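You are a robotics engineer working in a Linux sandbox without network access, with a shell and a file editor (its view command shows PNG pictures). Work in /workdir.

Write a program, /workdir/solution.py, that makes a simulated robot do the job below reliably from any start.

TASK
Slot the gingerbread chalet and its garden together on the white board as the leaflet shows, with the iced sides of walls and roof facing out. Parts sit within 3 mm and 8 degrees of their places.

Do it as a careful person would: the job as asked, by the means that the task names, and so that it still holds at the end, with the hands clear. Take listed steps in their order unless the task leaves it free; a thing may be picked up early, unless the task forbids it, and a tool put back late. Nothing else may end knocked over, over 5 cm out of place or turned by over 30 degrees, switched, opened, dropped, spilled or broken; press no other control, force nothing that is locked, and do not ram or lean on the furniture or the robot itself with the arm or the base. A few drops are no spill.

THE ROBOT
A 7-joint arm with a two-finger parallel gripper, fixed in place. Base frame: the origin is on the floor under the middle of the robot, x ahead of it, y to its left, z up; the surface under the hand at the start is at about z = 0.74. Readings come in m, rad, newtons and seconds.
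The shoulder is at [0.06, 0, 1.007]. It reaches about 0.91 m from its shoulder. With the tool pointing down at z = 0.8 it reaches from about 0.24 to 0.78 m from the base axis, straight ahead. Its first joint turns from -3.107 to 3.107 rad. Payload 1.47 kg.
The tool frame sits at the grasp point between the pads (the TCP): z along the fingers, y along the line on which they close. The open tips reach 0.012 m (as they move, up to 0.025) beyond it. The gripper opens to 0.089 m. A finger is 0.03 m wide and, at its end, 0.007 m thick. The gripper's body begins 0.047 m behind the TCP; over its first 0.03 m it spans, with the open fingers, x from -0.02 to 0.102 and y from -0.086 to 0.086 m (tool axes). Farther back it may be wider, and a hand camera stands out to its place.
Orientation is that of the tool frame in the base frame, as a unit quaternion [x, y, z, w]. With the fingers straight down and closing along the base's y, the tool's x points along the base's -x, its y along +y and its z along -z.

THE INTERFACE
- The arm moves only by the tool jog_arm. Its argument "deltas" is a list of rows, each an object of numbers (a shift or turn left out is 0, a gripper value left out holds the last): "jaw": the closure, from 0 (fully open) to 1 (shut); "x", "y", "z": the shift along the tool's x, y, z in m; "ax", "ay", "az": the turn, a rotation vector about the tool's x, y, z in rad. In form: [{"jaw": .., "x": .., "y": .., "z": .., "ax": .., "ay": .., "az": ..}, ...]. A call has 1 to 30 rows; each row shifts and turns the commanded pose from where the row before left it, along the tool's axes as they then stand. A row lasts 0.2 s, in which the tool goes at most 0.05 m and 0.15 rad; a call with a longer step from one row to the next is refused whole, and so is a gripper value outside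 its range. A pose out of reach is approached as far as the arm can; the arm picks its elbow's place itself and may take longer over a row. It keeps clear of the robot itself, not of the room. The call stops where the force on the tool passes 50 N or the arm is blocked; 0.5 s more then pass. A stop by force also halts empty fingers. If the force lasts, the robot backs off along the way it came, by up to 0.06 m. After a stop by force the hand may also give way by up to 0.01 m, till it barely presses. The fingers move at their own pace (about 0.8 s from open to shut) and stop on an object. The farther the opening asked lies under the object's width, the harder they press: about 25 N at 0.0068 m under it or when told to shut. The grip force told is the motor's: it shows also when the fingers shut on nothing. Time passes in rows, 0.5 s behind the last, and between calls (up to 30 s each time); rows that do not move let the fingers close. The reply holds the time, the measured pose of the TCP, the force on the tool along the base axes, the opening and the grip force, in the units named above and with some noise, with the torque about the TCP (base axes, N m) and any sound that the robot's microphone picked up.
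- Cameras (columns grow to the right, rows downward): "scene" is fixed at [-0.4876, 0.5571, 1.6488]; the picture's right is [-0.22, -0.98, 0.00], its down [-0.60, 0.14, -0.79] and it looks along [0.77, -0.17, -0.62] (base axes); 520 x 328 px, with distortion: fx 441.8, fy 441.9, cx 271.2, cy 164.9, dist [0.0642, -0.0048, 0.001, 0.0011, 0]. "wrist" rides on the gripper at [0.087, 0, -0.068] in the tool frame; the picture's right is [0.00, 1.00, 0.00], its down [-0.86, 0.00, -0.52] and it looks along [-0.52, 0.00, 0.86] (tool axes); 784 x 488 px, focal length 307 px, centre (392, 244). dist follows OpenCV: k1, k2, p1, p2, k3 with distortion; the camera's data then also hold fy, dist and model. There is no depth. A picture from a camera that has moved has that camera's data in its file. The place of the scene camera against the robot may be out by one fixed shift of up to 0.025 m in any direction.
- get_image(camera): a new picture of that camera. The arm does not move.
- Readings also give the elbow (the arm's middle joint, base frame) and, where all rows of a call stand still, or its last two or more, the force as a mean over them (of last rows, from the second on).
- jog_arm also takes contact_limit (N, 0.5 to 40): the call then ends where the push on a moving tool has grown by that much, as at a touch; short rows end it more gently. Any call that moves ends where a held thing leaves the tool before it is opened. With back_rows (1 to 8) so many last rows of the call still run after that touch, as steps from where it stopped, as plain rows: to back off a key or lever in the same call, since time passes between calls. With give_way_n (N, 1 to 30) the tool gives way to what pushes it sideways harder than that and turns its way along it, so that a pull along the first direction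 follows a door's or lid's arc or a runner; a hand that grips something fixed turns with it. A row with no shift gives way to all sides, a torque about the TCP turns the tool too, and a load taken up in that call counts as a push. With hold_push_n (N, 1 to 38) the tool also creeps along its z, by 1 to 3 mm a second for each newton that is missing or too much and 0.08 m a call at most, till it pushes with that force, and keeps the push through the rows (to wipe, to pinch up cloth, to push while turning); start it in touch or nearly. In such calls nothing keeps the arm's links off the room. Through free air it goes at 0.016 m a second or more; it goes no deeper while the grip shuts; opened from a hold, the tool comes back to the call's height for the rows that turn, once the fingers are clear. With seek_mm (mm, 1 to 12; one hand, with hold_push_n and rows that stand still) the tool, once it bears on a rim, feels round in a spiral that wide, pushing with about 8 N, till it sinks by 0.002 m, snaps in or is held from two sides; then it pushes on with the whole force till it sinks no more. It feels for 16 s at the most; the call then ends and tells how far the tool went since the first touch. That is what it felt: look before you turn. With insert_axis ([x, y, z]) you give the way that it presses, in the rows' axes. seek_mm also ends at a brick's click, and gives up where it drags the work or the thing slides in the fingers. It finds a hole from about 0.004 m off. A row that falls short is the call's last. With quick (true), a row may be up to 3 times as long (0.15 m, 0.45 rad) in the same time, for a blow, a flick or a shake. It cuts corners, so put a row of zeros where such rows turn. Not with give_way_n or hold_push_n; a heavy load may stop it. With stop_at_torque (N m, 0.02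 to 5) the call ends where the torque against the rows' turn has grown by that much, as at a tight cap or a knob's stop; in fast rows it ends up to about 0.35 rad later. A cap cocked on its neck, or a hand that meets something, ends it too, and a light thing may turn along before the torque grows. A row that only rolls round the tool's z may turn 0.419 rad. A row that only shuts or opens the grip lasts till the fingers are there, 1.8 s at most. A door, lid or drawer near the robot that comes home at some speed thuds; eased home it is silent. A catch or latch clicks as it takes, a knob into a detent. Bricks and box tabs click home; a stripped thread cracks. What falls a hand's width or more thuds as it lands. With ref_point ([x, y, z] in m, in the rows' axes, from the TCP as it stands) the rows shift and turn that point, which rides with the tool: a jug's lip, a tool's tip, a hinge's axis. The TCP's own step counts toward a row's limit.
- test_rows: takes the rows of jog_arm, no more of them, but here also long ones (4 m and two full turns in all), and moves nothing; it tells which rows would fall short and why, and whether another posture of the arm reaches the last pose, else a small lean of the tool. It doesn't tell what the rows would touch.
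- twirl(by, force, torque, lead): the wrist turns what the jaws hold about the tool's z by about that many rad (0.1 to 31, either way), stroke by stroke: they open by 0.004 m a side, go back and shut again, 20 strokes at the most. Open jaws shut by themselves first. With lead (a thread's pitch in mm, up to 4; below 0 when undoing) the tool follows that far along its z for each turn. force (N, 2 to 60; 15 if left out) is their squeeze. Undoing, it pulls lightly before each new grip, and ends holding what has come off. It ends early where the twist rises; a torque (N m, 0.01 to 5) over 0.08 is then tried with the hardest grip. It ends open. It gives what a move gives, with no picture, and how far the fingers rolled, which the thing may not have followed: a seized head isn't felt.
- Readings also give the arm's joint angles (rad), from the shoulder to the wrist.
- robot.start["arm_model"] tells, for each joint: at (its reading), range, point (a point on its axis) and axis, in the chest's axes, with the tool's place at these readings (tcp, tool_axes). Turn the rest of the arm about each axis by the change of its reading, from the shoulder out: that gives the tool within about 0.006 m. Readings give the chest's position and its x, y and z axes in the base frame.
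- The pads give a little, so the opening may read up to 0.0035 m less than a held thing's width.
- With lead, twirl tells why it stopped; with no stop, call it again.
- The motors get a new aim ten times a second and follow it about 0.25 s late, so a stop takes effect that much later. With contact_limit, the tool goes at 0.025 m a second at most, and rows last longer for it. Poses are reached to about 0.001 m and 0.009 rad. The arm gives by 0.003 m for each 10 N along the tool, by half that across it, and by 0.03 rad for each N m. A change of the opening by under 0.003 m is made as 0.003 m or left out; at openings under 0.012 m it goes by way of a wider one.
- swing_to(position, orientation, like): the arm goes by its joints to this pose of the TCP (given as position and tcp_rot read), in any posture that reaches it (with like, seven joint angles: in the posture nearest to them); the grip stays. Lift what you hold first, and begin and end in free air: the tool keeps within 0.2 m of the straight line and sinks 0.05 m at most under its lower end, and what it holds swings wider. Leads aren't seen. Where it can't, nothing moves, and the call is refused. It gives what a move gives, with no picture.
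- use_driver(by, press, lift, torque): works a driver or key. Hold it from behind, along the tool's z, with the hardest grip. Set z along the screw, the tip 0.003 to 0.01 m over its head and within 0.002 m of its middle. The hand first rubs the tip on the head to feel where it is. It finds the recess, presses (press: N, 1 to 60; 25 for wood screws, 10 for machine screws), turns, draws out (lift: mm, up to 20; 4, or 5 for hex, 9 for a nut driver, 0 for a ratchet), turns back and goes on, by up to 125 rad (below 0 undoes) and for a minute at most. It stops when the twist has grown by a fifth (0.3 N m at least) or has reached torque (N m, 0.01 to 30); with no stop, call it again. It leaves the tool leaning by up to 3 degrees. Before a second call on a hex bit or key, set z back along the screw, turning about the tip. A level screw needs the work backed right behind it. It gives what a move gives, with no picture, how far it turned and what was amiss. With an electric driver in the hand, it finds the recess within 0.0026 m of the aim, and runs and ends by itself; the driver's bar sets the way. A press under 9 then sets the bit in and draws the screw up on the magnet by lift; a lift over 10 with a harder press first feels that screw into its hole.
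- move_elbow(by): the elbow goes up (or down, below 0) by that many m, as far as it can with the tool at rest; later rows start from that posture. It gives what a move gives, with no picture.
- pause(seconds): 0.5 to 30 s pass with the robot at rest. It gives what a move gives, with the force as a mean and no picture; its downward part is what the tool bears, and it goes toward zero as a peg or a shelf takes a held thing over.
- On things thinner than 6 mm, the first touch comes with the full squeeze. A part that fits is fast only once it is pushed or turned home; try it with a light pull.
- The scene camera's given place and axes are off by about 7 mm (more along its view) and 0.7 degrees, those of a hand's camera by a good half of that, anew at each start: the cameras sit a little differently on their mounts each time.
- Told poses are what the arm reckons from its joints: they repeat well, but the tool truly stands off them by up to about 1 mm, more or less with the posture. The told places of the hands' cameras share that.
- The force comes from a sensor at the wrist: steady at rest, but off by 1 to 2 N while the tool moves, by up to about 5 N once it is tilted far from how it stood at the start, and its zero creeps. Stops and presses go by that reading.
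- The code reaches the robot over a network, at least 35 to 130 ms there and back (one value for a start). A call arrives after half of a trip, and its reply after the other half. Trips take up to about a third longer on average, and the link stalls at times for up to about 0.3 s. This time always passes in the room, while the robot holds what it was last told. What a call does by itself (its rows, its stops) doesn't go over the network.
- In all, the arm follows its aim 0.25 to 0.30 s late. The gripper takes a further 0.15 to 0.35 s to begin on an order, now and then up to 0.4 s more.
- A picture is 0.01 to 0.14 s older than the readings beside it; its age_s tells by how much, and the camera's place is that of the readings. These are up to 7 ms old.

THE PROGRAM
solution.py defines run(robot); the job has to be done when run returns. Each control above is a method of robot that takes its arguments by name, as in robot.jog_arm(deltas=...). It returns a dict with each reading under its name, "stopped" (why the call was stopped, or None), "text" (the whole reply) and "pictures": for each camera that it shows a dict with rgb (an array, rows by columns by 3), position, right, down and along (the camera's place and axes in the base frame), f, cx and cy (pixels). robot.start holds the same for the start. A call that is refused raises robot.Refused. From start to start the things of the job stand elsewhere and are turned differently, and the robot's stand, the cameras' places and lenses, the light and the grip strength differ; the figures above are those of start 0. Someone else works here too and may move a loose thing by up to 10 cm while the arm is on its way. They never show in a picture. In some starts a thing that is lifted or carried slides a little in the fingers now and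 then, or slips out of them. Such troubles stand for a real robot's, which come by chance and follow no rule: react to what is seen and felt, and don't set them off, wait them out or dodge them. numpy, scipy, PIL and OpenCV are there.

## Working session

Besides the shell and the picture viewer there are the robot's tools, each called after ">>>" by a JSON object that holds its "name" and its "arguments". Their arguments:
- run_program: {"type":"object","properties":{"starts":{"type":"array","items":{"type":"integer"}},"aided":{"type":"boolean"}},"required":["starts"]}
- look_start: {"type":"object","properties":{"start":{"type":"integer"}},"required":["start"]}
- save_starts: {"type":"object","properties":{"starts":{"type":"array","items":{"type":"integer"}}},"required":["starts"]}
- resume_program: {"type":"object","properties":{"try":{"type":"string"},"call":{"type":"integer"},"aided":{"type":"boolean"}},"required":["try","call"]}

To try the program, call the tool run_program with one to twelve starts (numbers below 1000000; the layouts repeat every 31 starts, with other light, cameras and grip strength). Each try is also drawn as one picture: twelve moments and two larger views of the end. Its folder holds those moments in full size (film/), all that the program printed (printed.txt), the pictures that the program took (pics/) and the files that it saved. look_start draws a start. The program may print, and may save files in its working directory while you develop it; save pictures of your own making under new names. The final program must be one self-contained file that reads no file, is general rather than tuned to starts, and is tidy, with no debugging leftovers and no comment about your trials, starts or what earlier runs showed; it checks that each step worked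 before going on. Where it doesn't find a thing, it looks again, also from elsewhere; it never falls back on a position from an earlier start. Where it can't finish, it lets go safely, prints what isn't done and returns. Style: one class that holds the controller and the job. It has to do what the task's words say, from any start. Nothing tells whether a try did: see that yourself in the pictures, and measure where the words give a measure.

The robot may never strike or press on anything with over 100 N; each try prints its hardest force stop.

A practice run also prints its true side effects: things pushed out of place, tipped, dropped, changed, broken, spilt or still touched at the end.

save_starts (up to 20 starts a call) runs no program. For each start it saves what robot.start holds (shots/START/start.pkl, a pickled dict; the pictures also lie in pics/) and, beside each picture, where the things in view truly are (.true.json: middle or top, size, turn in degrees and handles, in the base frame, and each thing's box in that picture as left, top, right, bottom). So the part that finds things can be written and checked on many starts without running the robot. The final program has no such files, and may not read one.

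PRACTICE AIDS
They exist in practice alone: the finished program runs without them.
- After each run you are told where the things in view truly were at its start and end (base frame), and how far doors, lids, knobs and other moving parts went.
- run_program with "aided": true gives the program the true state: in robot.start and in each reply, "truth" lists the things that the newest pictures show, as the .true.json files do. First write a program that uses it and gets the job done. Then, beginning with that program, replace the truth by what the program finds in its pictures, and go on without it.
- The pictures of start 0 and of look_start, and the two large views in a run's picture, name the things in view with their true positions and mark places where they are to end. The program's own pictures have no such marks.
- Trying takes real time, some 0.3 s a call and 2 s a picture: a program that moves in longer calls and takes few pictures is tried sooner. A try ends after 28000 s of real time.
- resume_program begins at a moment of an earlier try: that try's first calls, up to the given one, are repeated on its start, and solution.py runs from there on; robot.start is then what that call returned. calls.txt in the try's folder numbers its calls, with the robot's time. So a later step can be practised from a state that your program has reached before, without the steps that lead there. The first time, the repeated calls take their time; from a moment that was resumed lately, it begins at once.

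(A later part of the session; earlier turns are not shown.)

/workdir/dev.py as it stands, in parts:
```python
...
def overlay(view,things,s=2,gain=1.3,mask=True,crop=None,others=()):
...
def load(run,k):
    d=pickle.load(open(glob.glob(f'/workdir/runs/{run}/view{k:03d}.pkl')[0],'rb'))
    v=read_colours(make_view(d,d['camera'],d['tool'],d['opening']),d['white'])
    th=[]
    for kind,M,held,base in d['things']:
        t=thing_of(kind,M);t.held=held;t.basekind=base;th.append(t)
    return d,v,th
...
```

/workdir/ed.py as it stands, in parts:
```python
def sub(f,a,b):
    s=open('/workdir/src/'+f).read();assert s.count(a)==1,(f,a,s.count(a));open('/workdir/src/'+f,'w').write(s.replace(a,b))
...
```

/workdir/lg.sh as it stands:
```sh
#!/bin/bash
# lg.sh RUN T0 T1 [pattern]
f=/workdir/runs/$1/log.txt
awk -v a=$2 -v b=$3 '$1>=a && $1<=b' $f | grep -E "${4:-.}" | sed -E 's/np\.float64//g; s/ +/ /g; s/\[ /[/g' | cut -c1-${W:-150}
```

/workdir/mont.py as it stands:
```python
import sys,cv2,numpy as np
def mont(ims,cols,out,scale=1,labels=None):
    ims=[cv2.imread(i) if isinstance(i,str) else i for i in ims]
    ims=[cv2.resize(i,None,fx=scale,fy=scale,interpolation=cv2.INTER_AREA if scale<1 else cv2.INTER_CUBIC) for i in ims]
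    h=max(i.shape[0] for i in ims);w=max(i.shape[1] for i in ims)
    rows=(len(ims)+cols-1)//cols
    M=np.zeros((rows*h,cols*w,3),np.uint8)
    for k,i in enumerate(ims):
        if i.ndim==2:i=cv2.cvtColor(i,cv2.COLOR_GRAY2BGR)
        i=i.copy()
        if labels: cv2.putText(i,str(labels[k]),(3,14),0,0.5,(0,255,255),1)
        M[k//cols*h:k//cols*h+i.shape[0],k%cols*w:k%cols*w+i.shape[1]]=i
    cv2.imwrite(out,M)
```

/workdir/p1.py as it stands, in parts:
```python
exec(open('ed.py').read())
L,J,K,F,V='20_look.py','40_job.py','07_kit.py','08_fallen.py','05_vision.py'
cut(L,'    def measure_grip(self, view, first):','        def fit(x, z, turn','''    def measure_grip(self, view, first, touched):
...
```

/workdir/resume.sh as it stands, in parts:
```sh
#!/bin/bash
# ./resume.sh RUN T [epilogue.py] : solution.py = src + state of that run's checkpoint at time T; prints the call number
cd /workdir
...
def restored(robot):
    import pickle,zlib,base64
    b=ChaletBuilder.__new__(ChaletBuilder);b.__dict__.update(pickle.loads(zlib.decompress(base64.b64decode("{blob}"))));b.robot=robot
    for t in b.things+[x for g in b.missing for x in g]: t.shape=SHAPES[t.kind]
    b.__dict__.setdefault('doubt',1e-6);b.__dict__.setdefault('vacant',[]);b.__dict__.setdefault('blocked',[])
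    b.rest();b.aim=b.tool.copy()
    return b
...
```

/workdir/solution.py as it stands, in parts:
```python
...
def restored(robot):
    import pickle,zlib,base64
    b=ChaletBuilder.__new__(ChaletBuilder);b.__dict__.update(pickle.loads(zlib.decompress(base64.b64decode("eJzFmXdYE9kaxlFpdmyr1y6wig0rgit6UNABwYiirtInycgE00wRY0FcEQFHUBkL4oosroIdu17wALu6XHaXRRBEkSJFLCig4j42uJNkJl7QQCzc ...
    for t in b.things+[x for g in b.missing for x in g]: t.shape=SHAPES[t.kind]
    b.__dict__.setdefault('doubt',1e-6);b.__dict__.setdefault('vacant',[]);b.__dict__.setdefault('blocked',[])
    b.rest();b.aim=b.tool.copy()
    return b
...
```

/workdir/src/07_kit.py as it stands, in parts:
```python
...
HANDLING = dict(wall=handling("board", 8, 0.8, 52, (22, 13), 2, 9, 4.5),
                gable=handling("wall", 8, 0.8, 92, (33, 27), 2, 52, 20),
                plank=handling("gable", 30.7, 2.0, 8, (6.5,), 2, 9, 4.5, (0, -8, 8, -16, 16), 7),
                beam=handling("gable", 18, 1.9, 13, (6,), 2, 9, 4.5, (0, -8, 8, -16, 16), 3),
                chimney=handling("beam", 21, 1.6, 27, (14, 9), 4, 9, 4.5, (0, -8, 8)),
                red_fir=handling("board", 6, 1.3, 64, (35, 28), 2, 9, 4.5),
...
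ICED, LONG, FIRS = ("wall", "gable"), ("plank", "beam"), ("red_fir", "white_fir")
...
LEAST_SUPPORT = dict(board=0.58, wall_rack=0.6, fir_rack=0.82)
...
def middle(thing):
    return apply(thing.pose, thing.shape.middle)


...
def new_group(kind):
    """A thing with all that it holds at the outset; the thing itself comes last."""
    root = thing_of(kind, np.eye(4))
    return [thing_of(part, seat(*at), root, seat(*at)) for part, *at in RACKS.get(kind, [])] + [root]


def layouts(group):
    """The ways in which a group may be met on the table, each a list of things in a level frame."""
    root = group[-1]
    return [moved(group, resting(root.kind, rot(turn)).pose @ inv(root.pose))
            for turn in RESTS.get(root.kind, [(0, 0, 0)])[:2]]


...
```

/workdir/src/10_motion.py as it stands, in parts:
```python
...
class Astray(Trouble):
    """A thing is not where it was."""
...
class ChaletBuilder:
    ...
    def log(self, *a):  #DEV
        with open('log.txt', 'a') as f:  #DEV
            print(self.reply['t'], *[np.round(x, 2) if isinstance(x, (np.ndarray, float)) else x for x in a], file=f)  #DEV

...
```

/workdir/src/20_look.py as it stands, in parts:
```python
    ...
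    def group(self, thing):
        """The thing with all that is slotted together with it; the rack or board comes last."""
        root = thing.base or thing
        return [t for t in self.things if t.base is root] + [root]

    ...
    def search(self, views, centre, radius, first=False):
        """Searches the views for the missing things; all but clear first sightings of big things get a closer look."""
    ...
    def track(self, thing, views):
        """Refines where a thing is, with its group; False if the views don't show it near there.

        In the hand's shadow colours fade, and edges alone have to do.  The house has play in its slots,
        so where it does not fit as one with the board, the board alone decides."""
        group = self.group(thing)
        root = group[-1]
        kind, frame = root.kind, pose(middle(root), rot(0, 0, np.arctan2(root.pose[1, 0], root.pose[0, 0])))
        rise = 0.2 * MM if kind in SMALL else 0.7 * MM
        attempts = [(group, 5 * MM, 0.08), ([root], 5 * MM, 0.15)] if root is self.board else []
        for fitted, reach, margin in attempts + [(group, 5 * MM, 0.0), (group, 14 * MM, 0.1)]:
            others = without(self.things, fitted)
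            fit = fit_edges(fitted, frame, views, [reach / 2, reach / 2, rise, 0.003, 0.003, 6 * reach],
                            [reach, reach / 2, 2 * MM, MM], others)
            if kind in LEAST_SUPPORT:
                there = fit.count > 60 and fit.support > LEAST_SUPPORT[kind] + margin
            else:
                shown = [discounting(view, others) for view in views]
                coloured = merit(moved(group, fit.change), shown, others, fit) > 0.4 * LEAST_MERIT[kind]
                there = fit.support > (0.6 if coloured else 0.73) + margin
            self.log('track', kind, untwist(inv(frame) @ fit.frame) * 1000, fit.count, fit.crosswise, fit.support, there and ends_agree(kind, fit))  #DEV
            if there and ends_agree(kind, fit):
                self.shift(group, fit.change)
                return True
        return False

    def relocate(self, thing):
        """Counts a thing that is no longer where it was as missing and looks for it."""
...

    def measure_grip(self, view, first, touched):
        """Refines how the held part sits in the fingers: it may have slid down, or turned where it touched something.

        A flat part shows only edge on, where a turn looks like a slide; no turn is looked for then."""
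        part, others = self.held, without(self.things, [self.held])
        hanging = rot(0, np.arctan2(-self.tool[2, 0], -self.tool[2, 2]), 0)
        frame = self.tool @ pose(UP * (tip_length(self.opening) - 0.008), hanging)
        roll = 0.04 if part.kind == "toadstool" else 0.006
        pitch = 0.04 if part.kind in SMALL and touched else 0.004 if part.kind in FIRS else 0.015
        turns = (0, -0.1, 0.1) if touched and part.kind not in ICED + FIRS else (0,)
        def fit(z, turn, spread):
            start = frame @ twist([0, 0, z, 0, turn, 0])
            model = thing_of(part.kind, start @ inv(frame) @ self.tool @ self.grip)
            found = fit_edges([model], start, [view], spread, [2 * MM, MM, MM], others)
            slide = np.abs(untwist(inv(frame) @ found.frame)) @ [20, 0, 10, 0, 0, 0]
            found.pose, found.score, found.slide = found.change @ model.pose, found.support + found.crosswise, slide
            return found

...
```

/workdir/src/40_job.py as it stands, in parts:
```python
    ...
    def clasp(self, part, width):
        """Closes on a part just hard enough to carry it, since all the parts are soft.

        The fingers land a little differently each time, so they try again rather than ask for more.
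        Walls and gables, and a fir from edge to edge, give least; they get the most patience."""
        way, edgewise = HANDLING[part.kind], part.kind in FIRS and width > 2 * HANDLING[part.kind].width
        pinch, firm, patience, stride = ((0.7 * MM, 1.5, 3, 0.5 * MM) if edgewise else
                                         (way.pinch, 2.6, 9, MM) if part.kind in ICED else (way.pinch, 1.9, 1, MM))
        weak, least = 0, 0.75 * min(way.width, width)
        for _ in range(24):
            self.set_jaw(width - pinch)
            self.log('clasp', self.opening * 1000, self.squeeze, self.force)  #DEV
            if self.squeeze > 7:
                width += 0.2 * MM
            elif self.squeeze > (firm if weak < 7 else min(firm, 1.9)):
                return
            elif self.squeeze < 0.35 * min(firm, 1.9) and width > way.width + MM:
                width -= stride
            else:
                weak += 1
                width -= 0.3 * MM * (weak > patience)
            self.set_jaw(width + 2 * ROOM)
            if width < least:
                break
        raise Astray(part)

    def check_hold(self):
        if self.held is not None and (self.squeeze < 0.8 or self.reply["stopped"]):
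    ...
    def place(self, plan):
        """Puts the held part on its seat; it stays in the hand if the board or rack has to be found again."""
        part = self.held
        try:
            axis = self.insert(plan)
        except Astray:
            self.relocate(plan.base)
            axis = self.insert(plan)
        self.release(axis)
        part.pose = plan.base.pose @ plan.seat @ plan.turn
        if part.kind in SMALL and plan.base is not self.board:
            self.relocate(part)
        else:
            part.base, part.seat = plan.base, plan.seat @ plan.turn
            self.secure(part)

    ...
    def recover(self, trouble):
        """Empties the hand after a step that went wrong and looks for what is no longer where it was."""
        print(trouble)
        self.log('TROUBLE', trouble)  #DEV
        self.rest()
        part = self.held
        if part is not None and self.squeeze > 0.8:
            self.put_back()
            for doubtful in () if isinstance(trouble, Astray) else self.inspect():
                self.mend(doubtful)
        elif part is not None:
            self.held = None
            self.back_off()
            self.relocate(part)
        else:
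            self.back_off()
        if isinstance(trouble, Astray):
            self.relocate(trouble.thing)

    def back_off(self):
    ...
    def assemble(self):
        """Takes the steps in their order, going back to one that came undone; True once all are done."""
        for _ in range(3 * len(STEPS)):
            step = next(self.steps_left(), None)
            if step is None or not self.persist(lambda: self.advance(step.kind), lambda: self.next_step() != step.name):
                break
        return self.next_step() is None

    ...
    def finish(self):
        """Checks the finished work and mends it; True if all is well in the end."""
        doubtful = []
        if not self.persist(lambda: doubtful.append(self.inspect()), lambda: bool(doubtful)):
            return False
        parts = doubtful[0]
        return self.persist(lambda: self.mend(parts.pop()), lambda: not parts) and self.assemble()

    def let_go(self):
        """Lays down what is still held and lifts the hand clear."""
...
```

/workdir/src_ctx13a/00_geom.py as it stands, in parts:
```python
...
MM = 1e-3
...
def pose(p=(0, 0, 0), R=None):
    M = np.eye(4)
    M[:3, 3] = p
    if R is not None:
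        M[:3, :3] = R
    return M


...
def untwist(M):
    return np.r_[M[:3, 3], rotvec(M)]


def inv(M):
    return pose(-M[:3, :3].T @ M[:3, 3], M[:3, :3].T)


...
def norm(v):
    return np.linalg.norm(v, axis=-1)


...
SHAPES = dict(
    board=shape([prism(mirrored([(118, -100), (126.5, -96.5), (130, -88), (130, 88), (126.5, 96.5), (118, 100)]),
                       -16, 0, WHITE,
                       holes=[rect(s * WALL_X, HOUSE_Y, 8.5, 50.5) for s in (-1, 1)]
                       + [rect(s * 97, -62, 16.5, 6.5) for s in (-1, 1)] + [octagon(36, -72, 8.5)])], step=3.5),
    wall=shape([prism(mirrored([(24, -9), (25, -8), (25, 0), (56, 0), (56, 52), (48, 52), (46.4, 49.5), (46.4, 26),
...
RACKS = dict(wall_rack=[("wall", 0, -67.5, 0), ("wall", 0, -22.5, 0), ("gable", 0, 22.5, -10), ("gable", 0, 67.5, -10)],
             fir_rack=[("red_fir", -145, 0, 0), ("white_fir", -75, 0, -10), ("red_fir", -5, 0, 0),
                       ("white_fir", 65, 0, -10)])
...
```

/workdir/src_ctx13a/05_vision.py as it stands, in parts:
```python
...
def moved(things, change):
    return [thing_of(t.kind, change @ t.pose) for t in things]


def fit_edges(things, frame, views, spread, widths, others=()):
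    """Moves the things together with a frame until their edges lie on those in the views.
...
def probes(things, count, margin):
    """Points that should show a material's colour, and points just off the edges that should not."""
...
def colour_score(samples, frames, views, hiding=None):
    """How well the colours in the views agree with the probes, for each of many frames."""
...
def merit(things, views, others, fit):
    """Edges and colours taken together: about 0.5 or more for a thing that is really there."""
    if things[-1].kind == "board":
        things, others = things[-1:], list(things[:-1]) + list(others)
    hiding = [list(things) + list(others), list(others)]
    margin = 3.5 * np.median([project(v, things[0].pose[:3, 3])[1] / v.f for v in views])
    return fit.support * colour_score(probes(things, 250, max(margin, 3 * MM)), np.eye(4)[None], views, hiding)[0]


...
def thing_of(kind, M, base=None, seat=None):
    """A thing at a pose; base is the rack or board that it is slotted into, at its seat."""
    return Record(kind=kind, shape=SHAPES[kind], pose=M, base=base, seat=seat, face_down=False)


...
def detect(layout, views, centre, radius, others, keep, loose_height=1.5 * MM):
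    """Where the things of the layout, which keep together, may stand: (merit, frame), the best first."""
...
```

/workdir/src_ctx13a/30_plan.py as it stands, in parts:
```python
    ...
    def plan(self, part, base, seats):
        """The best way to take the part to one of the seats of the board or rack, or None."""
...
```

```bash
cd /workdir && cat > t78.py <<'E'
exec(open('/workdir/dev.py').read())
run='048_start335'
d,v,th=load(run,58);true=[t for t in th if t.kind=='fir_rack'][0].pose
def go(k0,ks,keepx=None):
    d,v,th=load(run,58);root=[t for t in th if t.kind=='fir_rack'][0]
    g=[t for t in th if t.basekind=='fir_rack' and (keepx is None or abs((inv(root.pose)@t.pose)[0,3]-keepx)<.01)]+[root]
    V=[load(run,k)[1] for k in ks];oth=load(run,ks[0])[2]
    for lay in layouts(g):
        for sc,fr in detect(lay,V,np.r_[middle(root)[:2],.74],.15,oth,4):
            T_=moved(lay,fr);f=fit_edges(T_,fr,V,[MM]*3+[.004]*3,[1.5*MM],oth)
            print(round(sc/.33,2),untwist(inv(true)@T_[-1].pose)*[1000,1000,1000,1,1,1],round(f.support,2),round(f.crosswise,2))
go(58,range(59,63));print();go(70,range(71,75),-.075)
E
python3 t78.py; grep -n "LEAST_SUPPORT\|ends_agree\|LEAST_CROSSWISE\|merit(" src/*.py
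```

```text
1.31 [-9.32  0.41  0.88 -0.   -0.05 -3.14] 0.86 0.53
1.2 [-0.31  0.09  0.91 -0.   -0.    0.  ] 0.94 0.88
0.28 [-148.5    -5.8    -0.08   -0.     -0.04   -3.06] 0.31 0.3
0.16 [-139.64   -5.54    0.2    -0.01    0.      0.07] 0.3 0.28

1.1 [ 0.01  0.32  1.14 -0.01 -0.    0.  ] 0.96 0.85
0.37 [-148.44   -5.59   -0.08   -0.     -0.03   -3.06] 0.35 0.31
0.19 [-1.12 14.16  0.1  -0.01  0.    0.17] 0.23 0.22
0.18 [ -2.85 -17.01  -1.19  -0.02  -0.    -0.2 ] 0.19 0.22
src/05_vision.py:279:def merit(things, views, others, fit):
src/05_vision.py:322:        found.append((merit(moved(things, fit.change), views, others, fit), fit.frame))
src/07_kit.py:36:LEAST_SUPPORT = dict(board=0.58, wall_rack=0.6, fir_rack=0.82)
src/07_kit.py:37:LEAST_CROSSWISE = dict(plank=0.55, beam=0.55, wall_rack=0.4, fir_rack=0.35)
src/07_kit.py:71:def ends_agree(kind, fit):
src/07_kit.py:73:    return fit.crosswise >= LEAST_CROSSWISE.get(kind, 0.0)
src/08_fallen.py:92:        evidence = merit(things, shown, others, fit)
src/20_look.py:252:            if kind in LEAST_SUPPORT:
src/20_look.py:253:                there = fit.count > 60 and fit.support > LEAST_SUPPORT[kind] + margin
src/20_look.py:256:                coloured = merit(moved(group, fit.change), shown, others, fit) > 0.4 * LEAST_MERIT[kind]
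src/20_look.py:258:            self.log('track', kind, untwist(inv(frame) @ fit.frame) * 1000, fit.count, fit.crosswise, fit.support, there and ends_agree(kind, fit))  #DEV
src/20_look.py:259:            if there and ends_agree(kind, fit):
src/20_look.py:304:        if not ends_agree(part.kind, best):
src/20_look.py:338:        return (fit.support > support and ends_agree(part.kind, fit)
```

```bash
cd /workdir && cat > t79.py <<'E'
exec(open('/workdir/dev.py').read())
ims=[]
for k in range(59,63):
    d,v,th=load('048_start335',k)
    ims.append(overlay(v,[],1,1.0,mask=False));L=np.clip(v.looks,0,1)
    ims.append((np.dstack([L[...,4],L[...,2],L[...,0]])*255).astype(np.uint8))
mont(ims,2,'/workdir/v/a.png',.85)
E
python3 t79.py
```

```text
(no output)
```

View /workdir/v/a.png

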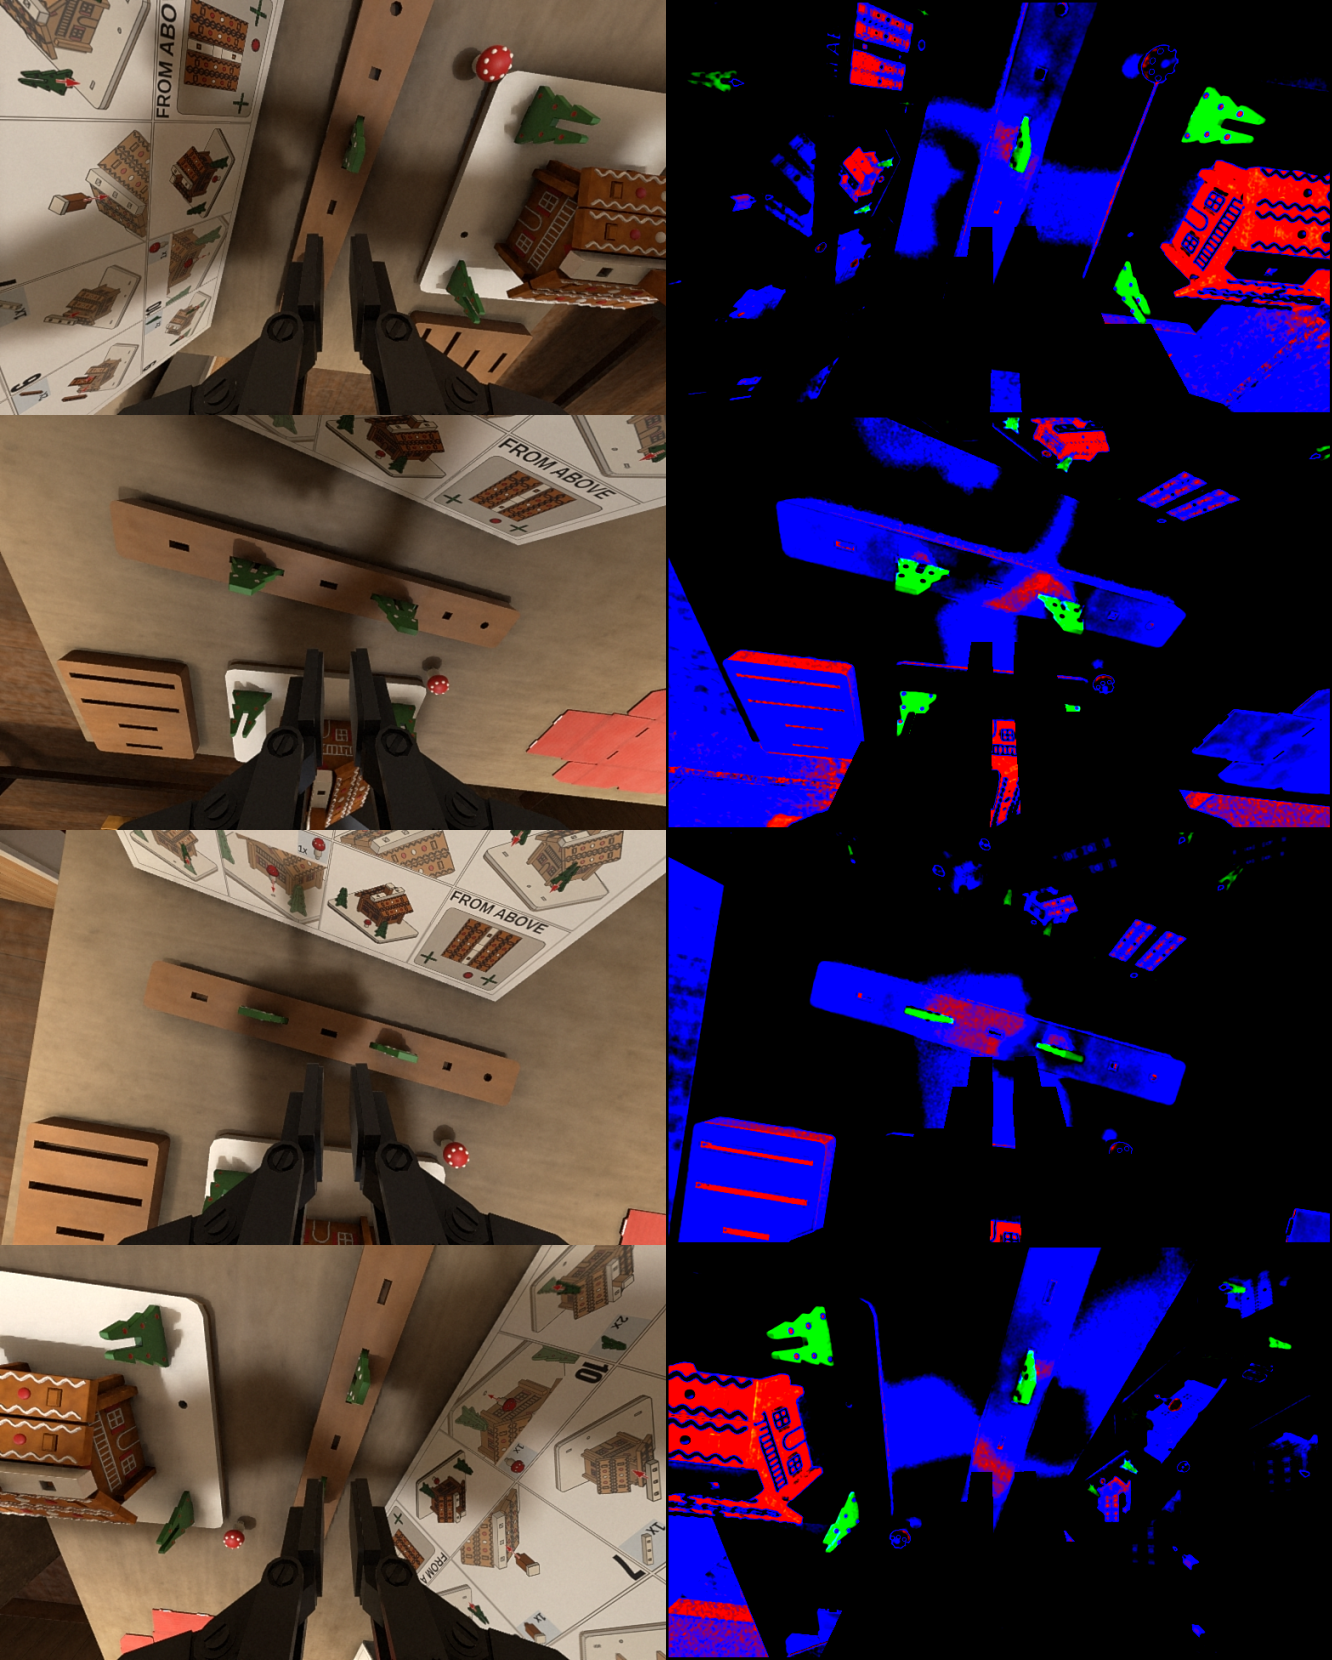

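```bash
cd /workdir && python3 - <<'E'
exec(open('ed.py').read())
sub('05_vision.py','''    """Edges and colours taken together: about 0.5 or more for a thing that is really there."""
''','''    """Edges and colours taken together: about 0.5 or more for a thing that is really there.

    A rack may have much the colour of the table; then its edges alone speak for it."""
''')
sub('05_vision.py','''    return fit.support * colour_score(probes(things, 250, max(margin, 3 * MM)), np.eye(4)[None], views, hiding)[0]
''','''    score = fit.support * colour_score(probes(things, 250, max(margin, 3 * MM)), np.eye(4)[None], views, hiding)[0]
    return max(score, fit.support + fit.crosswise - 1) if things[-1].kind in RACKS else score
''')
sub('07_kit.py','''LEAST_SUPPORT = dict(board=0.58, wall_rack=0.6, fir_rack=0.82)
LEAST_CROSSWISE = dict(plank=0.55, beam=0.55, wall_rack=0.4, fir_rack=0.35)
''','')
sub('07_kit.py','''    return fit.crosswise >= LEAST_CROSSWISE.get(kind, 0.0)
''','''    return fit.crosswise >= (1.25 - fit.support if kind in RACKS else 0.55 if kind in LONG else 0.0)
''')
sub('20_look.py','''            if kind in LEAST_SUPPORT:
                there = fit.count > 60 and fit.support > LEAST_SUPPORT[kind] + margin
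''','''            if kind not in HANDLING:
                there = fit.count > 60 and fit.support > 0.58 + margin
''')
E
cat > t80.py <<'E'
exec(open('/workdir/dev.py').read())
import os
for run in sys.argv[1:]:
    run=run.split('/')[-1];L=open(f'runs/{run}/log.txt').read().split('\n')
    i=[n for n,l in enumerate(L) if 'calibrated' in l]
    if not i: continue
    k=max(int(l.split()[2]) for l in L[:i[0]] if ' view ' in l)
    kk=min(int(l.split()[2]) for n,l in enumerate(L) if ' view ' in l and any('PLAN' in x or 'DRAG' in x for x in L[:n]))
    d1,v1,th=load(run,kk);mount=inv(d1['tool'])@d1['camera'];V=[]
    for j in range(k-7,k+1):
        d,v,_=load(run,j);v.camera=d['tool']@mount;V.append(v)
    B=[t for t in th if t.kind=='board'][0];out=run[-3:]
    for kind in RACKS:
        true=[t for t in th if t.kind==kind][0].pose;lay=layouts(new_group(kind))[0];out+=' | '
        for sc,fr in detect(lay,V,np.r_[B.pose[:2,3],B.pose[2,3]-.0165],.65,[B],4)[:3]:
            off=untwist(inv(true)@fr@lay[-1].pose);out+=f" {sc/.33:.2f}{'T' if norm(off[:3])<.006 and abs(off[5])<.1 else ''}"
    print(out,flush=True)
E
R=$(for d in runs/03[0189]*; do ls $d/view001.pkl 2>/dev/null; done | xargs -n1 dirname); A=$(echo "$R" | awk 'NR%2'); B=$(echo "$R" | awk 'NR%2==0')
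(OMP_NUM_THREADS=1 timeout 560 python3 t80.py $A &  OMP_NUM_THREADS=1 timeout 560 python3 t80.py $B; wait); python3 t78.py
```

```text
126 |  2.46T 0.58 0.38 |  2.55T 1.24 0.84
127 |  2.81T 2.75T 0.64 |  2.70T 1.48 0.61
132 |  2.71T 0.62 0.58 |  2.55T 1.34 0.88
128 |  2.77T 0.76 0.68 |  2.74T 1.33 0.93
133 |  2.54T 0.59 0.55 |  2.60T 1.37 0.83
142 |  2.62T 0.64 0.60 |  2.63T 1.17 0.87
149 |  2.21T 0.55 0.55 |  1.97T 1.09 0.78
154 |  2.74T 2.74T 0.42 |  2.75T 1.54 0.84
156 |  2.19T 0.55 0.44 |  2.36T 1.19 0.91
155 |  2.38T 0.71 0.53 |  2.49T 1.25 0.79
160 |  2.70T 0.60 0.58 |  2.70T 1.22 0.86
161 |  2.72T 2.71T 0.54 |  2.61T 1.32 0.90
162 |  2.36T 1.91T 0.74 |  2.58T 1.25 0.84
165 |  2.37T 0.70 0.69 |  2.30T 1.16 0.83
167 |  2.60T 2.58T 0.60 |  2.69T 1.25 0.92
166 |  2.25T 0.30 0.27 |  2.53T 1.00 0.72
169 |  2.51T 0.66 0.62 |  2.63T 1.23 0.89
168 |  2.73T 0.39 0.34 |  2.73T 1.32 0.84
171 |  2.64T 0.78 0.62 |  2.69T 1.35 0.87
170 |  2.45T 2.45T 0.60 |  2.50T 1.14T 1.09
154 |  2.73T 2.73T 0.72 |  2.73T 1.52 0.85
149 |  2.23T 0.57 0.56 |  2.03T 1.10 0.80
201 |  2.41T 0.61 0.58 |  2.72T 1.24 0.89
170 |  2.42T 2.41T 0.57 |  2.51T 1.09 0.81
211 |  2.22T 0.54 0.53 |  2.24T 1.11 0.79
206 |  2.62T 0.42 0.15 |  2.70T 1.24 0.90
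211 |  2.22T 0.54 0.51 |  2.26T 1.10 0.79
206 |  2.58T 0.41 0.16 |  2.63T 1.18 0.89
213 |  2.40T 0.92 0.58 |  2.55T 2.55T 1.16
212 |  2.64T 0.76 0.75 |  2.60T 1.44 0.92
215 |  2.72T 0.63 0.61 |  2.56T 1.21 0.83
214 |  2.45T 2.43T 0.66 |  2.52T 1.01 0.85
217 |  2.33T 0.75 0.62 |  2.38T 1.38 0.82
216 |  2.43T 0.65 0.49 |  2.65T 1.46 0.82
2.43 [-0.31  0.09  0.91 -0.   -0.    0.  ] 0.94 0.88
1.31 [-9.32  0.41  0.88 -0.   -0.05 -3.14] 0.86 0.53
0.28 [-148.5    -5.8    -0.08   -0.     -0.04   -3.06] 0.31 0.3
0.16 [-139.64   -5.54    0.2    -0.01    0.      0.07] 0.3 0.28

2.44 [ 0.01  0.32  1.14 -0.01 -0.    0.  ] 0.96 0.85
0.37 [-148.44   -5.59   -0.08   -0.     -0.03   -3.06] 0.35 0.31
0.19 [-1.12 14.16  0.1  -0.01  0.    0.17] 0.23 0.22
0.18 [ -2.85 -17.01  -1.19  -0.02  -0.    -0.2 ] 0.19 0.22
```

```bash
cd /workdir && python3 - <<'E'
exec(open('ed.py').read())
sub('05_vision.py',"seat=seat, face_down=False)","seat=seat, face_down=False, faintness=0.0)")
sub('20_look.py','''                            [reach, reach / 2, 2 * MM, MM], others)
            if kind not in HANDLING:''','''                            [reach, reach / 2, 2 * MM, MM], others)
            fit.support, fit.crosswise = fit.support + root.faintness, fit.crosswise + root.faintness
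            if kind not in HANDLING:''')
sub('20_look.py','''    def measure_grip(self, view, first, touched):
''','''    def reconsider(self, thing):
        """Looks for a thing that did not show; if it was there all along, less is asked of its edges from then on."""
        root = thing.base or thing
        place = middle(root)
        self.relocate(thing)
        if not self.missing and norm(middle(root) - place) < 3 * MM:
            root.faintness = min(root.faintness + 0.07, 0.2)

    def measure_grip(self, view, first, touched):
''')
sub('40_job.py',"            self.relocate(plan.base)\n","            self.reconsider(plan.base)\n")
sub('40_job.py',"            self.relocate(trouble.thing)\n","            self.reconsider(trouble.thing)\n")
sub('40_job.py','''            if width < least:
                break
        raise Astray(part)
''','''            if width < least:
                break
        part.base, part.seat = None, None
        raise Astray(part)
''')
s=open('resume.sh').read();s=s.replace("t.shape=SHAPES[t.kind]\n","t.shape=SHAPES[t.kind];t.__dict__.setdefault('faintness',0.0)\n");open('resume.sh','w').write(s)
import glob,re,numpy as np,collections
S=collections.defaultdict(list)
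for f in sorted(glob.glob('runs/0[34]*/log.txt')):
    kind=None
    for l in open(f):
        w=l.split()
        if len(w)>2 and w[1]=='PLAN': kind=w[2]
        m=re.search(r' grip \[.*\] (\d+) (\S+) (\S+) (\S+)$',l)
        if m and kind in('plank','beam'): S[kind].append((float(m.group(3)),float(m.group(2)),f.split('/')[1],w[0]))
for k,R in S.items(): R.sort();print(k,len(R),np.percentile([r[0] for r in R],[1,3,5,10,50]),R[:14])
E
grep -n "class Record" -A4 src/*.py; grep -n "Record =" src/*.py; sed -n 1,25p src/00_geom.py
```

```text
plank 467 [0.7466 0.8    0.83   0.87   0.93  ] [(0.43, 0.68, '031_start156', '472.6'), (0.45, 0.62, '031_start155', '716.6'), (0.72, 0.83, '031_start162', '1103.2'), (0.74, 0.79, '030_start126', '532.0'), (0.74, 0.88, '038_start170', '440.0'), (0.75, 0.92, '031_start156', '579.7'), (0.77, 0.92, '038_start170', '471.5'), (0.78, 0.79, '030_start133', '849.9'), (0.78, 0.83, '031_start170', '621.6'), (0.79, 0.83, '038_start170', '703.6'), (0.79, 0.84, '038_start154', '525.2'), (0.79, 0.91, '039_start212', '650.5'), (0.79, 0.92, '031_start156', '552.0'), (0.8, 0.84, '031_start166', '639.4')]
beam 109 [0.73   0.7748 0.802  0.84   0.92  ] [(0.73, 0.82, '031_start156', '828.7'), (0.73, 0.88, '031_start156', '810.9'), (0.73, 0.93, '031_start156', '809.6'), (0.77, 0.97, '038_start211', '856.9'), (0.79, 0.96, '038_start211', '858.2'), (0.79, 0.96, '039_start215', '736.0'), (0.82, 0.96, '038_start201', '1170.9'), (0.82, 0.96, '039_start213', '875.9'), (0.82, 0.97, '030_start126', '886.4'), (0.84, 0.94, '039_start217', '753.0'), (0.84, 0.96, '031_start165', '917.0'), (0.84, 0.96, '039_start213', '874.5'), (0.84, 0.97, '038_start149', '888.6'), (0.84, 0.97, '039_start215', '710.2')]
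"""Builds the gingerbread chalet and its garden on the white board.

Every part is known by its shape.  The wrist camera is calibrated on the board; parts are found by
colour and measured by fitting their edges.  Before each insertion the held part and the house are
measured in one picture.  Lengths are in metres, except in the drawings of the parts (millimetres).
"""
import contextlib
import itertools
from types import SimpleNamespace as Record

import cv2
import numpy as np
from scipy.optimize import least_squares
from scipy.spatial.transform import Rotation

MM = 1e-3
PI = np.pi
UP = np.array([0.0, 0.0, 1.0])
FULL = 0.089


def rot(*vector):
    return cv2.Rodrigues(np.ravel(vector).astype(float))[0]
```

```bash
cd /workdir; ./resume.sh 048_start335 1403.1; cat > e22.py <<'E'

def run(robot):
    b=restored(robot)
    p=[t for t in b.things if t.kind=='white_fir'][0]
    b.recover(Astray(p));print(p.base.faintness)
    print(b.assemble() and b.finish());b.let_go()
E
./resume.sh 048_start335 1403.1 e22.py
```

```text
runs/048_start335 runs/048_start335/state01403.1.pkl call ['993', '1403.1', 's', 'jog_arm']
runs/048_start335 runs/048_start335/state01403.1.pkl call ['993', '1403.1', 's', 'jog_arm']
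```

>>> {"name": "resume_program", "arguments": {"try": "048_start335", "call": 993, "aided": true}}

```text
start 335: the program ran to its end; ended at 4406 s after 1385 calls; force stops 0; side effects: none; picture: runs/049_start335/film.png
truly, at the start (base frame, m): gingerbread board middle [0.287, 0.383, 0.748], turned 140.0 degrees; gingerbread side wall middle [0.047, 0.501, 0.783], turned -43.0 degrees; gingerbread gable middle [0.108, 0.567, 0.798], turned -43.0 degrees; gingerbread side wall middle [0.078, 0.534, 0.783], turned -43.0 degrees; gingerbread gable middle [0.139, 0.6, 0.798], turned -43.0 degrees; gingerbread roof plank middle [0.428, 0.129, 0.744], turned 32.0 degrees; gingerbread roof plank middle [0.461, 0.193, 0.744], turned 39.0 degrees; gingerbread roof plank middle [0.49, 0.266, 0.744], turned 49.0 degrees; gingerbread roof plank middle [0.533, 0.314, 0.744], turned 37.0 degrees; sugar ridge beam middle [0.617, 0.389, 0.746], turned -66.0 degrees; red-dotted fir half middle [0.329, 0.673, 0.789], turned -49.0 degrees; white-dotted fir half middle [0.376, 0.62, 0.784], turned -49.0 degrees; red-dotted fir half middle [0.422, 0.568, 0.789], turned -49.0 degrees; white-dotted fir half middle [0.468, 0.515, 0.784], turned -49.0 degrees; gingerbread chimney middle [0.36, 0.72, 0.75], turned 43.0 degrees; marzipan toadstool middle [0.463, 0.388, 0.759], turned 91.0 degrees
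truly, at the end (base frame, m): gingerbread board middle [0.287, 0.383, 0.748], turned 140.0 degrees; gingerbread side wall middle [0.236, 0.394, 0.777], turned -130.0 degrees; gingerbread gable middle [0.299, 0.396, 0.802], turned 140.0 degrees; gingerbread side wall middle [0.306, 0.334, 0.777], turned 50.0 degrees; gingerbread gable middle [0.244, 0.332, 0.802], turned -40.0 degrees; gingerbread roof plank middle [0.251, 0.381, 0.834], turned -40.0 degrees; gingerbread roof plank middle [0.292, 0.347, 0.834], turned -40.0 degrees; gingerbread roof plank middle [0.314, 0.328, 0.819], turned 140.0 degrees; gingerbread roof plank middle [0.229, 0.4, 0.819], turned -40.0 degrees; sugar ridge beam middle [0.272, 0.364, 0.845], turned -41.0 degrees; red-dotted fir half middle [0.253, 0.493, 0.783], turned 140.0 degrees; white-dotted fir half middle [0.253, 0.493, 0.788], turned -130.0 degrees; red-dotted fir half middle [0.401, 0.368, 0.783], turned 139.0 degrees; white-dotted fir half middle [0.402, 0.368, 0.788], turned -131.0 degrees; gingerbread chimney middle [0.286, 0.352, 0.765], turned -129.0 degrees; marzipan toadstool middle [0.306, 0.461, 0.766], turned 170.0 degrees
the white_fir is not where it was
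0.07
the chimney is not where it was
the beam is not where it was
the beam slipped out of the fingers
the beam slipped out of the fingers
no chimney is in sight
no chimney is in sight
False
```

```bash
cd /workdir; W=170 ./lg.sh 049_start335 0 5000 'TROUBLE|PLAN|PRESSED|confirm|STOPOVER|DRAG|EARLY|share (chim|beam)|misfit (chim|beam)' | head -60
```

```text
1404.7 TROUBLE the white_fir is not where it was
1425.4 confirm fir_rack 2.36 [0.43 0.57 0.75] [0. 0.01 1. ] ? None
1425.4 PLAN white_fir 2.05 14.0 [0. 0. 0.08 0. 3.14 0. ] board
1549.8 PLAN white_fir 2.2 14.0 [0. -0. 0.08 0. 3.14 0. ] board
1644.8 PLAN toadstool 0.81 0.0 [-0. 0. 0.04 1.14 -2.75 -0.1 ] board
1739.5 share beam 0.082761005
1739.5 misfit beam [0.45 0.39 -1.65 41.42 -0.18 0.76] 593 [0.64, 0.46, 0.41, 0.39] err [-336.2 -67.6 97.7] tilt 90 yaw 31.0
1739.5 share chimney 0.30119473
1739.5 misfit chimney [-0.6 -0.44 4.85 -20.19 -25.31 -3.08] 315 [0.36, 0.35, 0.41, 0.39] err [-14.2 12.4 97.7] tilt 87 yaw -129.0
1749.8 misfit chimney [3.76 0.04 5.05 11.18 -13.18 4.17] 106 [0.33, 0.27, 0.53, 0.27] err [-13.5 12.5 98. ] tilt 87 yaw -129.0
1776.0 PRESSED -4.32
1777.6 TROUBLE the chimney is not where it was
1797.5 confirm chimney 0.69 [0.22 0.36 0.85] [-0. 0. -1.] err [-61.6 6.4 85.2] tilt 87 yaw -129.0 None
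1839.9 confirm chimney 0.57 [0.22 0.36 0.85] [-0.81 0.43 -0.4 ] err [-64.5 4.7 80.2] tilt 87 yaw -129.0 None
1934.6 confirm chimney 0.14 [0.19 0.81 0.76] [0.14 0.14 -0.98] err [-99.4 459.7 -9.8] tilt 87 yaw -129.0 None
1977.2 confirm chimney 0.19 [0.16 0.79 0.76] [-0. -0.01 -1. ] err [-122.1 433.1 -9.8] tilt 87 yaw -129.0 None
2024.0 confirm chimney 0.43 [0.96 -0.19 0.75] [-1. 0. 0.07] err [670.8 -543.5 -16.6] tilt 87 yaw -129.0 None
2050.9 confirm chimney 0.04 [0.38 0.08 0.75] [-0. -0. 1.] err [94.2 -271.6 -12.3] tilt 87 yaw -129.0 None
2071.9 confirm chimney 0.42 [0.28 0.43 0.85] [-0.1 0.05 -0.99] err [-3. 78. 89.9] tilt 87 yaw -129.0 None
2097.2 confirm chimney 0.77 [0.27 0.41 0.85] [-0. -0. -1.] err [-19.2 58.5 87.9] tilt 87 yaw -129.0 None
2121.4 confirm chimney 0.4 [0.24 0.37 0.86] [0. 0. -1.] err [-46.3 21.1 90.7] tilt 87 yaw -129.0 None
2157.9 confirm chimney 0.71 [0.22 0.36 0.84] [-0.9 0.02 -0.43] err [-63.3 7.2 79.2] tilt 87 yaw -129.0 None
2182.6 confirm chimney 0.1 [0.27 0.31 0.84] [-0.92 -0.27 -0.3 ] err [-20.6 -37.7 79.6] tilt 87 yaw -129.0 None
2218.3 confirm chimney 0.46 [0.33 0.37 0.86] [0. -0. -1.] err [41.3 20.8 91.4] tilt 87 yaw -129.0 None
2250.4 confirm chimney 0.53 [0.31 0.37 0.86] [-0. 0. -1.] err [27.5 22.8 94.4] tilt 87 yaw -129.0 None
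2264.2 misfit beam [1.83 1.84 1.46 52.01 3.72 2.21] 143 [0.77, 0.73, 0.72, 0.68] err [-336.1 -67.7 98.2] tilt 90 yaw 31.0
2290.3 PRESSED -5.22
2292.0 TROUBLE the beam is not where it was
2311.0 confirm beam 0.05 [0.28 0.3 0.84] [0.28 0.01 0.96] err [-332.3 -132.3 94.1] tilt 90 yaw 31.0 None
2368.6 confirm beam 0.73 [0.55 0.57 0.75] [-0. 0.07 1. ] err [-57.6 139.2 3.3] tilt 90 yaw 31.0 None
2389.0 confirm beam 0.65 [0.54 0.58 0.75] [0.01 0.12 0.99] err [-63.5 146.7 3.1] tilt 90 yaw 31.0 None
2425.8 confirm beam 1.34 [0.61 0.43 0.75] [0. 1. 0.02] err [0.7 0.3 0.6] tilt 90 yaw 31.0 None
2453.8 confirm chimney 0.03 [0.21 0.26 0.75] [-1. 0. 0.07] err [-77.6 -96.4 -12.4] tilt 87 yaw -129.0 None
2509.4 confirm chimney 0.15 [0.17 0.8 0.75] [0. -0. -1.] err [-112.5 444.6 -12.4] tilt 87 yaw -129.0 None
2549.8 confirm chimney 0.1 [0.17 0.79 0.76] [-0. -0. -1.] err [-118.5 435.1 -7.3] tilt 87 yaw -129.0 None
2596.7 confirm chimney 0.56 [0.96 -0.19 0.75] [-1. -0. 0.07] err [669.2 -542.5 -15.3] tilt 87 yaw -129.0 None
2628.3 confirm chimney 0.08 [0.39 0.07 0.75] [-0. -0. 1.] err [99.4 -277.8 -12.7] tilt 87 yaw -129.0 None
2650.5 confirm chimney 0.78 [0.28 0.43 0.85] [-0.01 -0. -1. ] err [-3.4 76.9 89.6] tilt 87 yaw -129.0 None
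2681.3 confirm chimney 0.78 [0.27 0.41 0.85] [-0. -0. -1.] err [-19.4 58. 87.2] tilt 87 yaw -129.0 None
2707.5 confirm chimney 0.44 [0.24 0.37 0.86] [0.02 0.23 -0.97] err [-48.3 20.4 92.2] tilt 87 yaw -129.0 None
2744.9 confirm chimney 0.71 [0.22 0.35 0.86] [0. -0. -1.] err [-68.3 2.9 91.4] tilt 87 yaw -129.0 None
2774.0 confirm chimney 0.09 [0.29 0.36 0.77] [-0.99 0.11 -0.06] err [4.8 5. 4.4] tilt 87 yaw -129.0 None
2808.4 confirm chimney 0.42 [0.33 0.37 0.86] [0. -0. -1.] err [42.1 20.5 91.4] tilt 87 yaw -129.0 None
2840.2 confirm chimney 0.68 [0.32 0.37 0.85] [0. -0.01 -1. ] err [32.1 21.4 87.7] tilt 87 yaw -129.0 None
2840.2 STOPOVER ((4.263589717486893), 0.0, (0.013000000000000001), array([-0.01676759, -0.01221953, 0.99978474]), array([0.4580656 , 0.19662369, 0.7504562 ]))
2872.3 EARLY stopped in row 16: the held thing left the tool; the commanded pose is now the measured one [] [1.78 0.42 -1.13 2.05 -0.25 0.92 -0.2 ] 10.9 0.1
2873.3 TROUBLE the beam slipped out of the fingers
2897.2 confirm beam 1.27 [0.54 0.27 0.75] [0. 1. 0.01] err [0.8 0.1 0.4] tilt 90 yaw 156.0 None
2897.2 STOPOVER ((4.0432644269792), 0.0, (0.013000000000000001), array([-0.00729757, 0.0024961 , 0.99997026]), array([0.4580656 , 0.19662369, 0.7504562 ]))
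2995.9 confirm beam 1.25 [0.47 0.19 0.75] [0. 1. -0.02] err [0.4 0.4 0.4] tilt 90 yaw -51.0 None
2995.9 STOPOVER ((4.303544546636134), 0.0, (0.013000000000000001), array([0.01312639, -0.01632676, 0.99978054]), array([0.4580656 , 0.19662369, 0.7504562 ]))
3095.9 confirm beam 1.26 [0.47 0.19 0.75] [0. 1. -0.02] err [0.4 0. 0.3] tilt 90 yaw 129.0 None
3095.9 STOPOVER ((4.292681403902621), 0.0, (0.013000000000000001), array([0.00975905, -0.01401376, 0.99985418]), array([0.4580656 , 0.19662369, 0.7504562 ]))
3147.6 EARLY stopped in row 11: the held thing left the tool; the commanded pose is now the measured one [] [1.21 0.07 -0.39 2.25 -0.83 1.13 0.62] 10.9 0.1
3148.7 TROUBLE the beam slipped out of the fingers
3168.6 confirm beam 1.25 [0.48 0.18 0.75] [0. 1. 0.01] err [0.4 0.1 0.5] tilt 90 yaw -46.0 None
3168.6 STOPOVER ((4.268322388246666), 0.0, (0.013000000000000001), array([-0.00649171, 0.00536373, 0.99996454]), array([0.4580656 , 0.19662369, 0.7504562 ]))
3268.4 confirm beam 1.26 [0.47 0.19 0.75] [0. 1. -0.02] err [0.8 0.1 0.5] tilt 90 yaw -51.0 None
3268.4 STOPOVER ((4.303201979710377), 0.0, (0.013000000000000001), array([0.01146689, -0.0150523 , 0.99982095]), array([0.4580656 , 0.19662369, 0.7504562 ]))
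3374.8 confirm beam 1.26 [0.47 0.19 0.75] [0. 1. -0.02] err [0.8 0.5 -0.1] tilt 90 yaw -51.0 None
```

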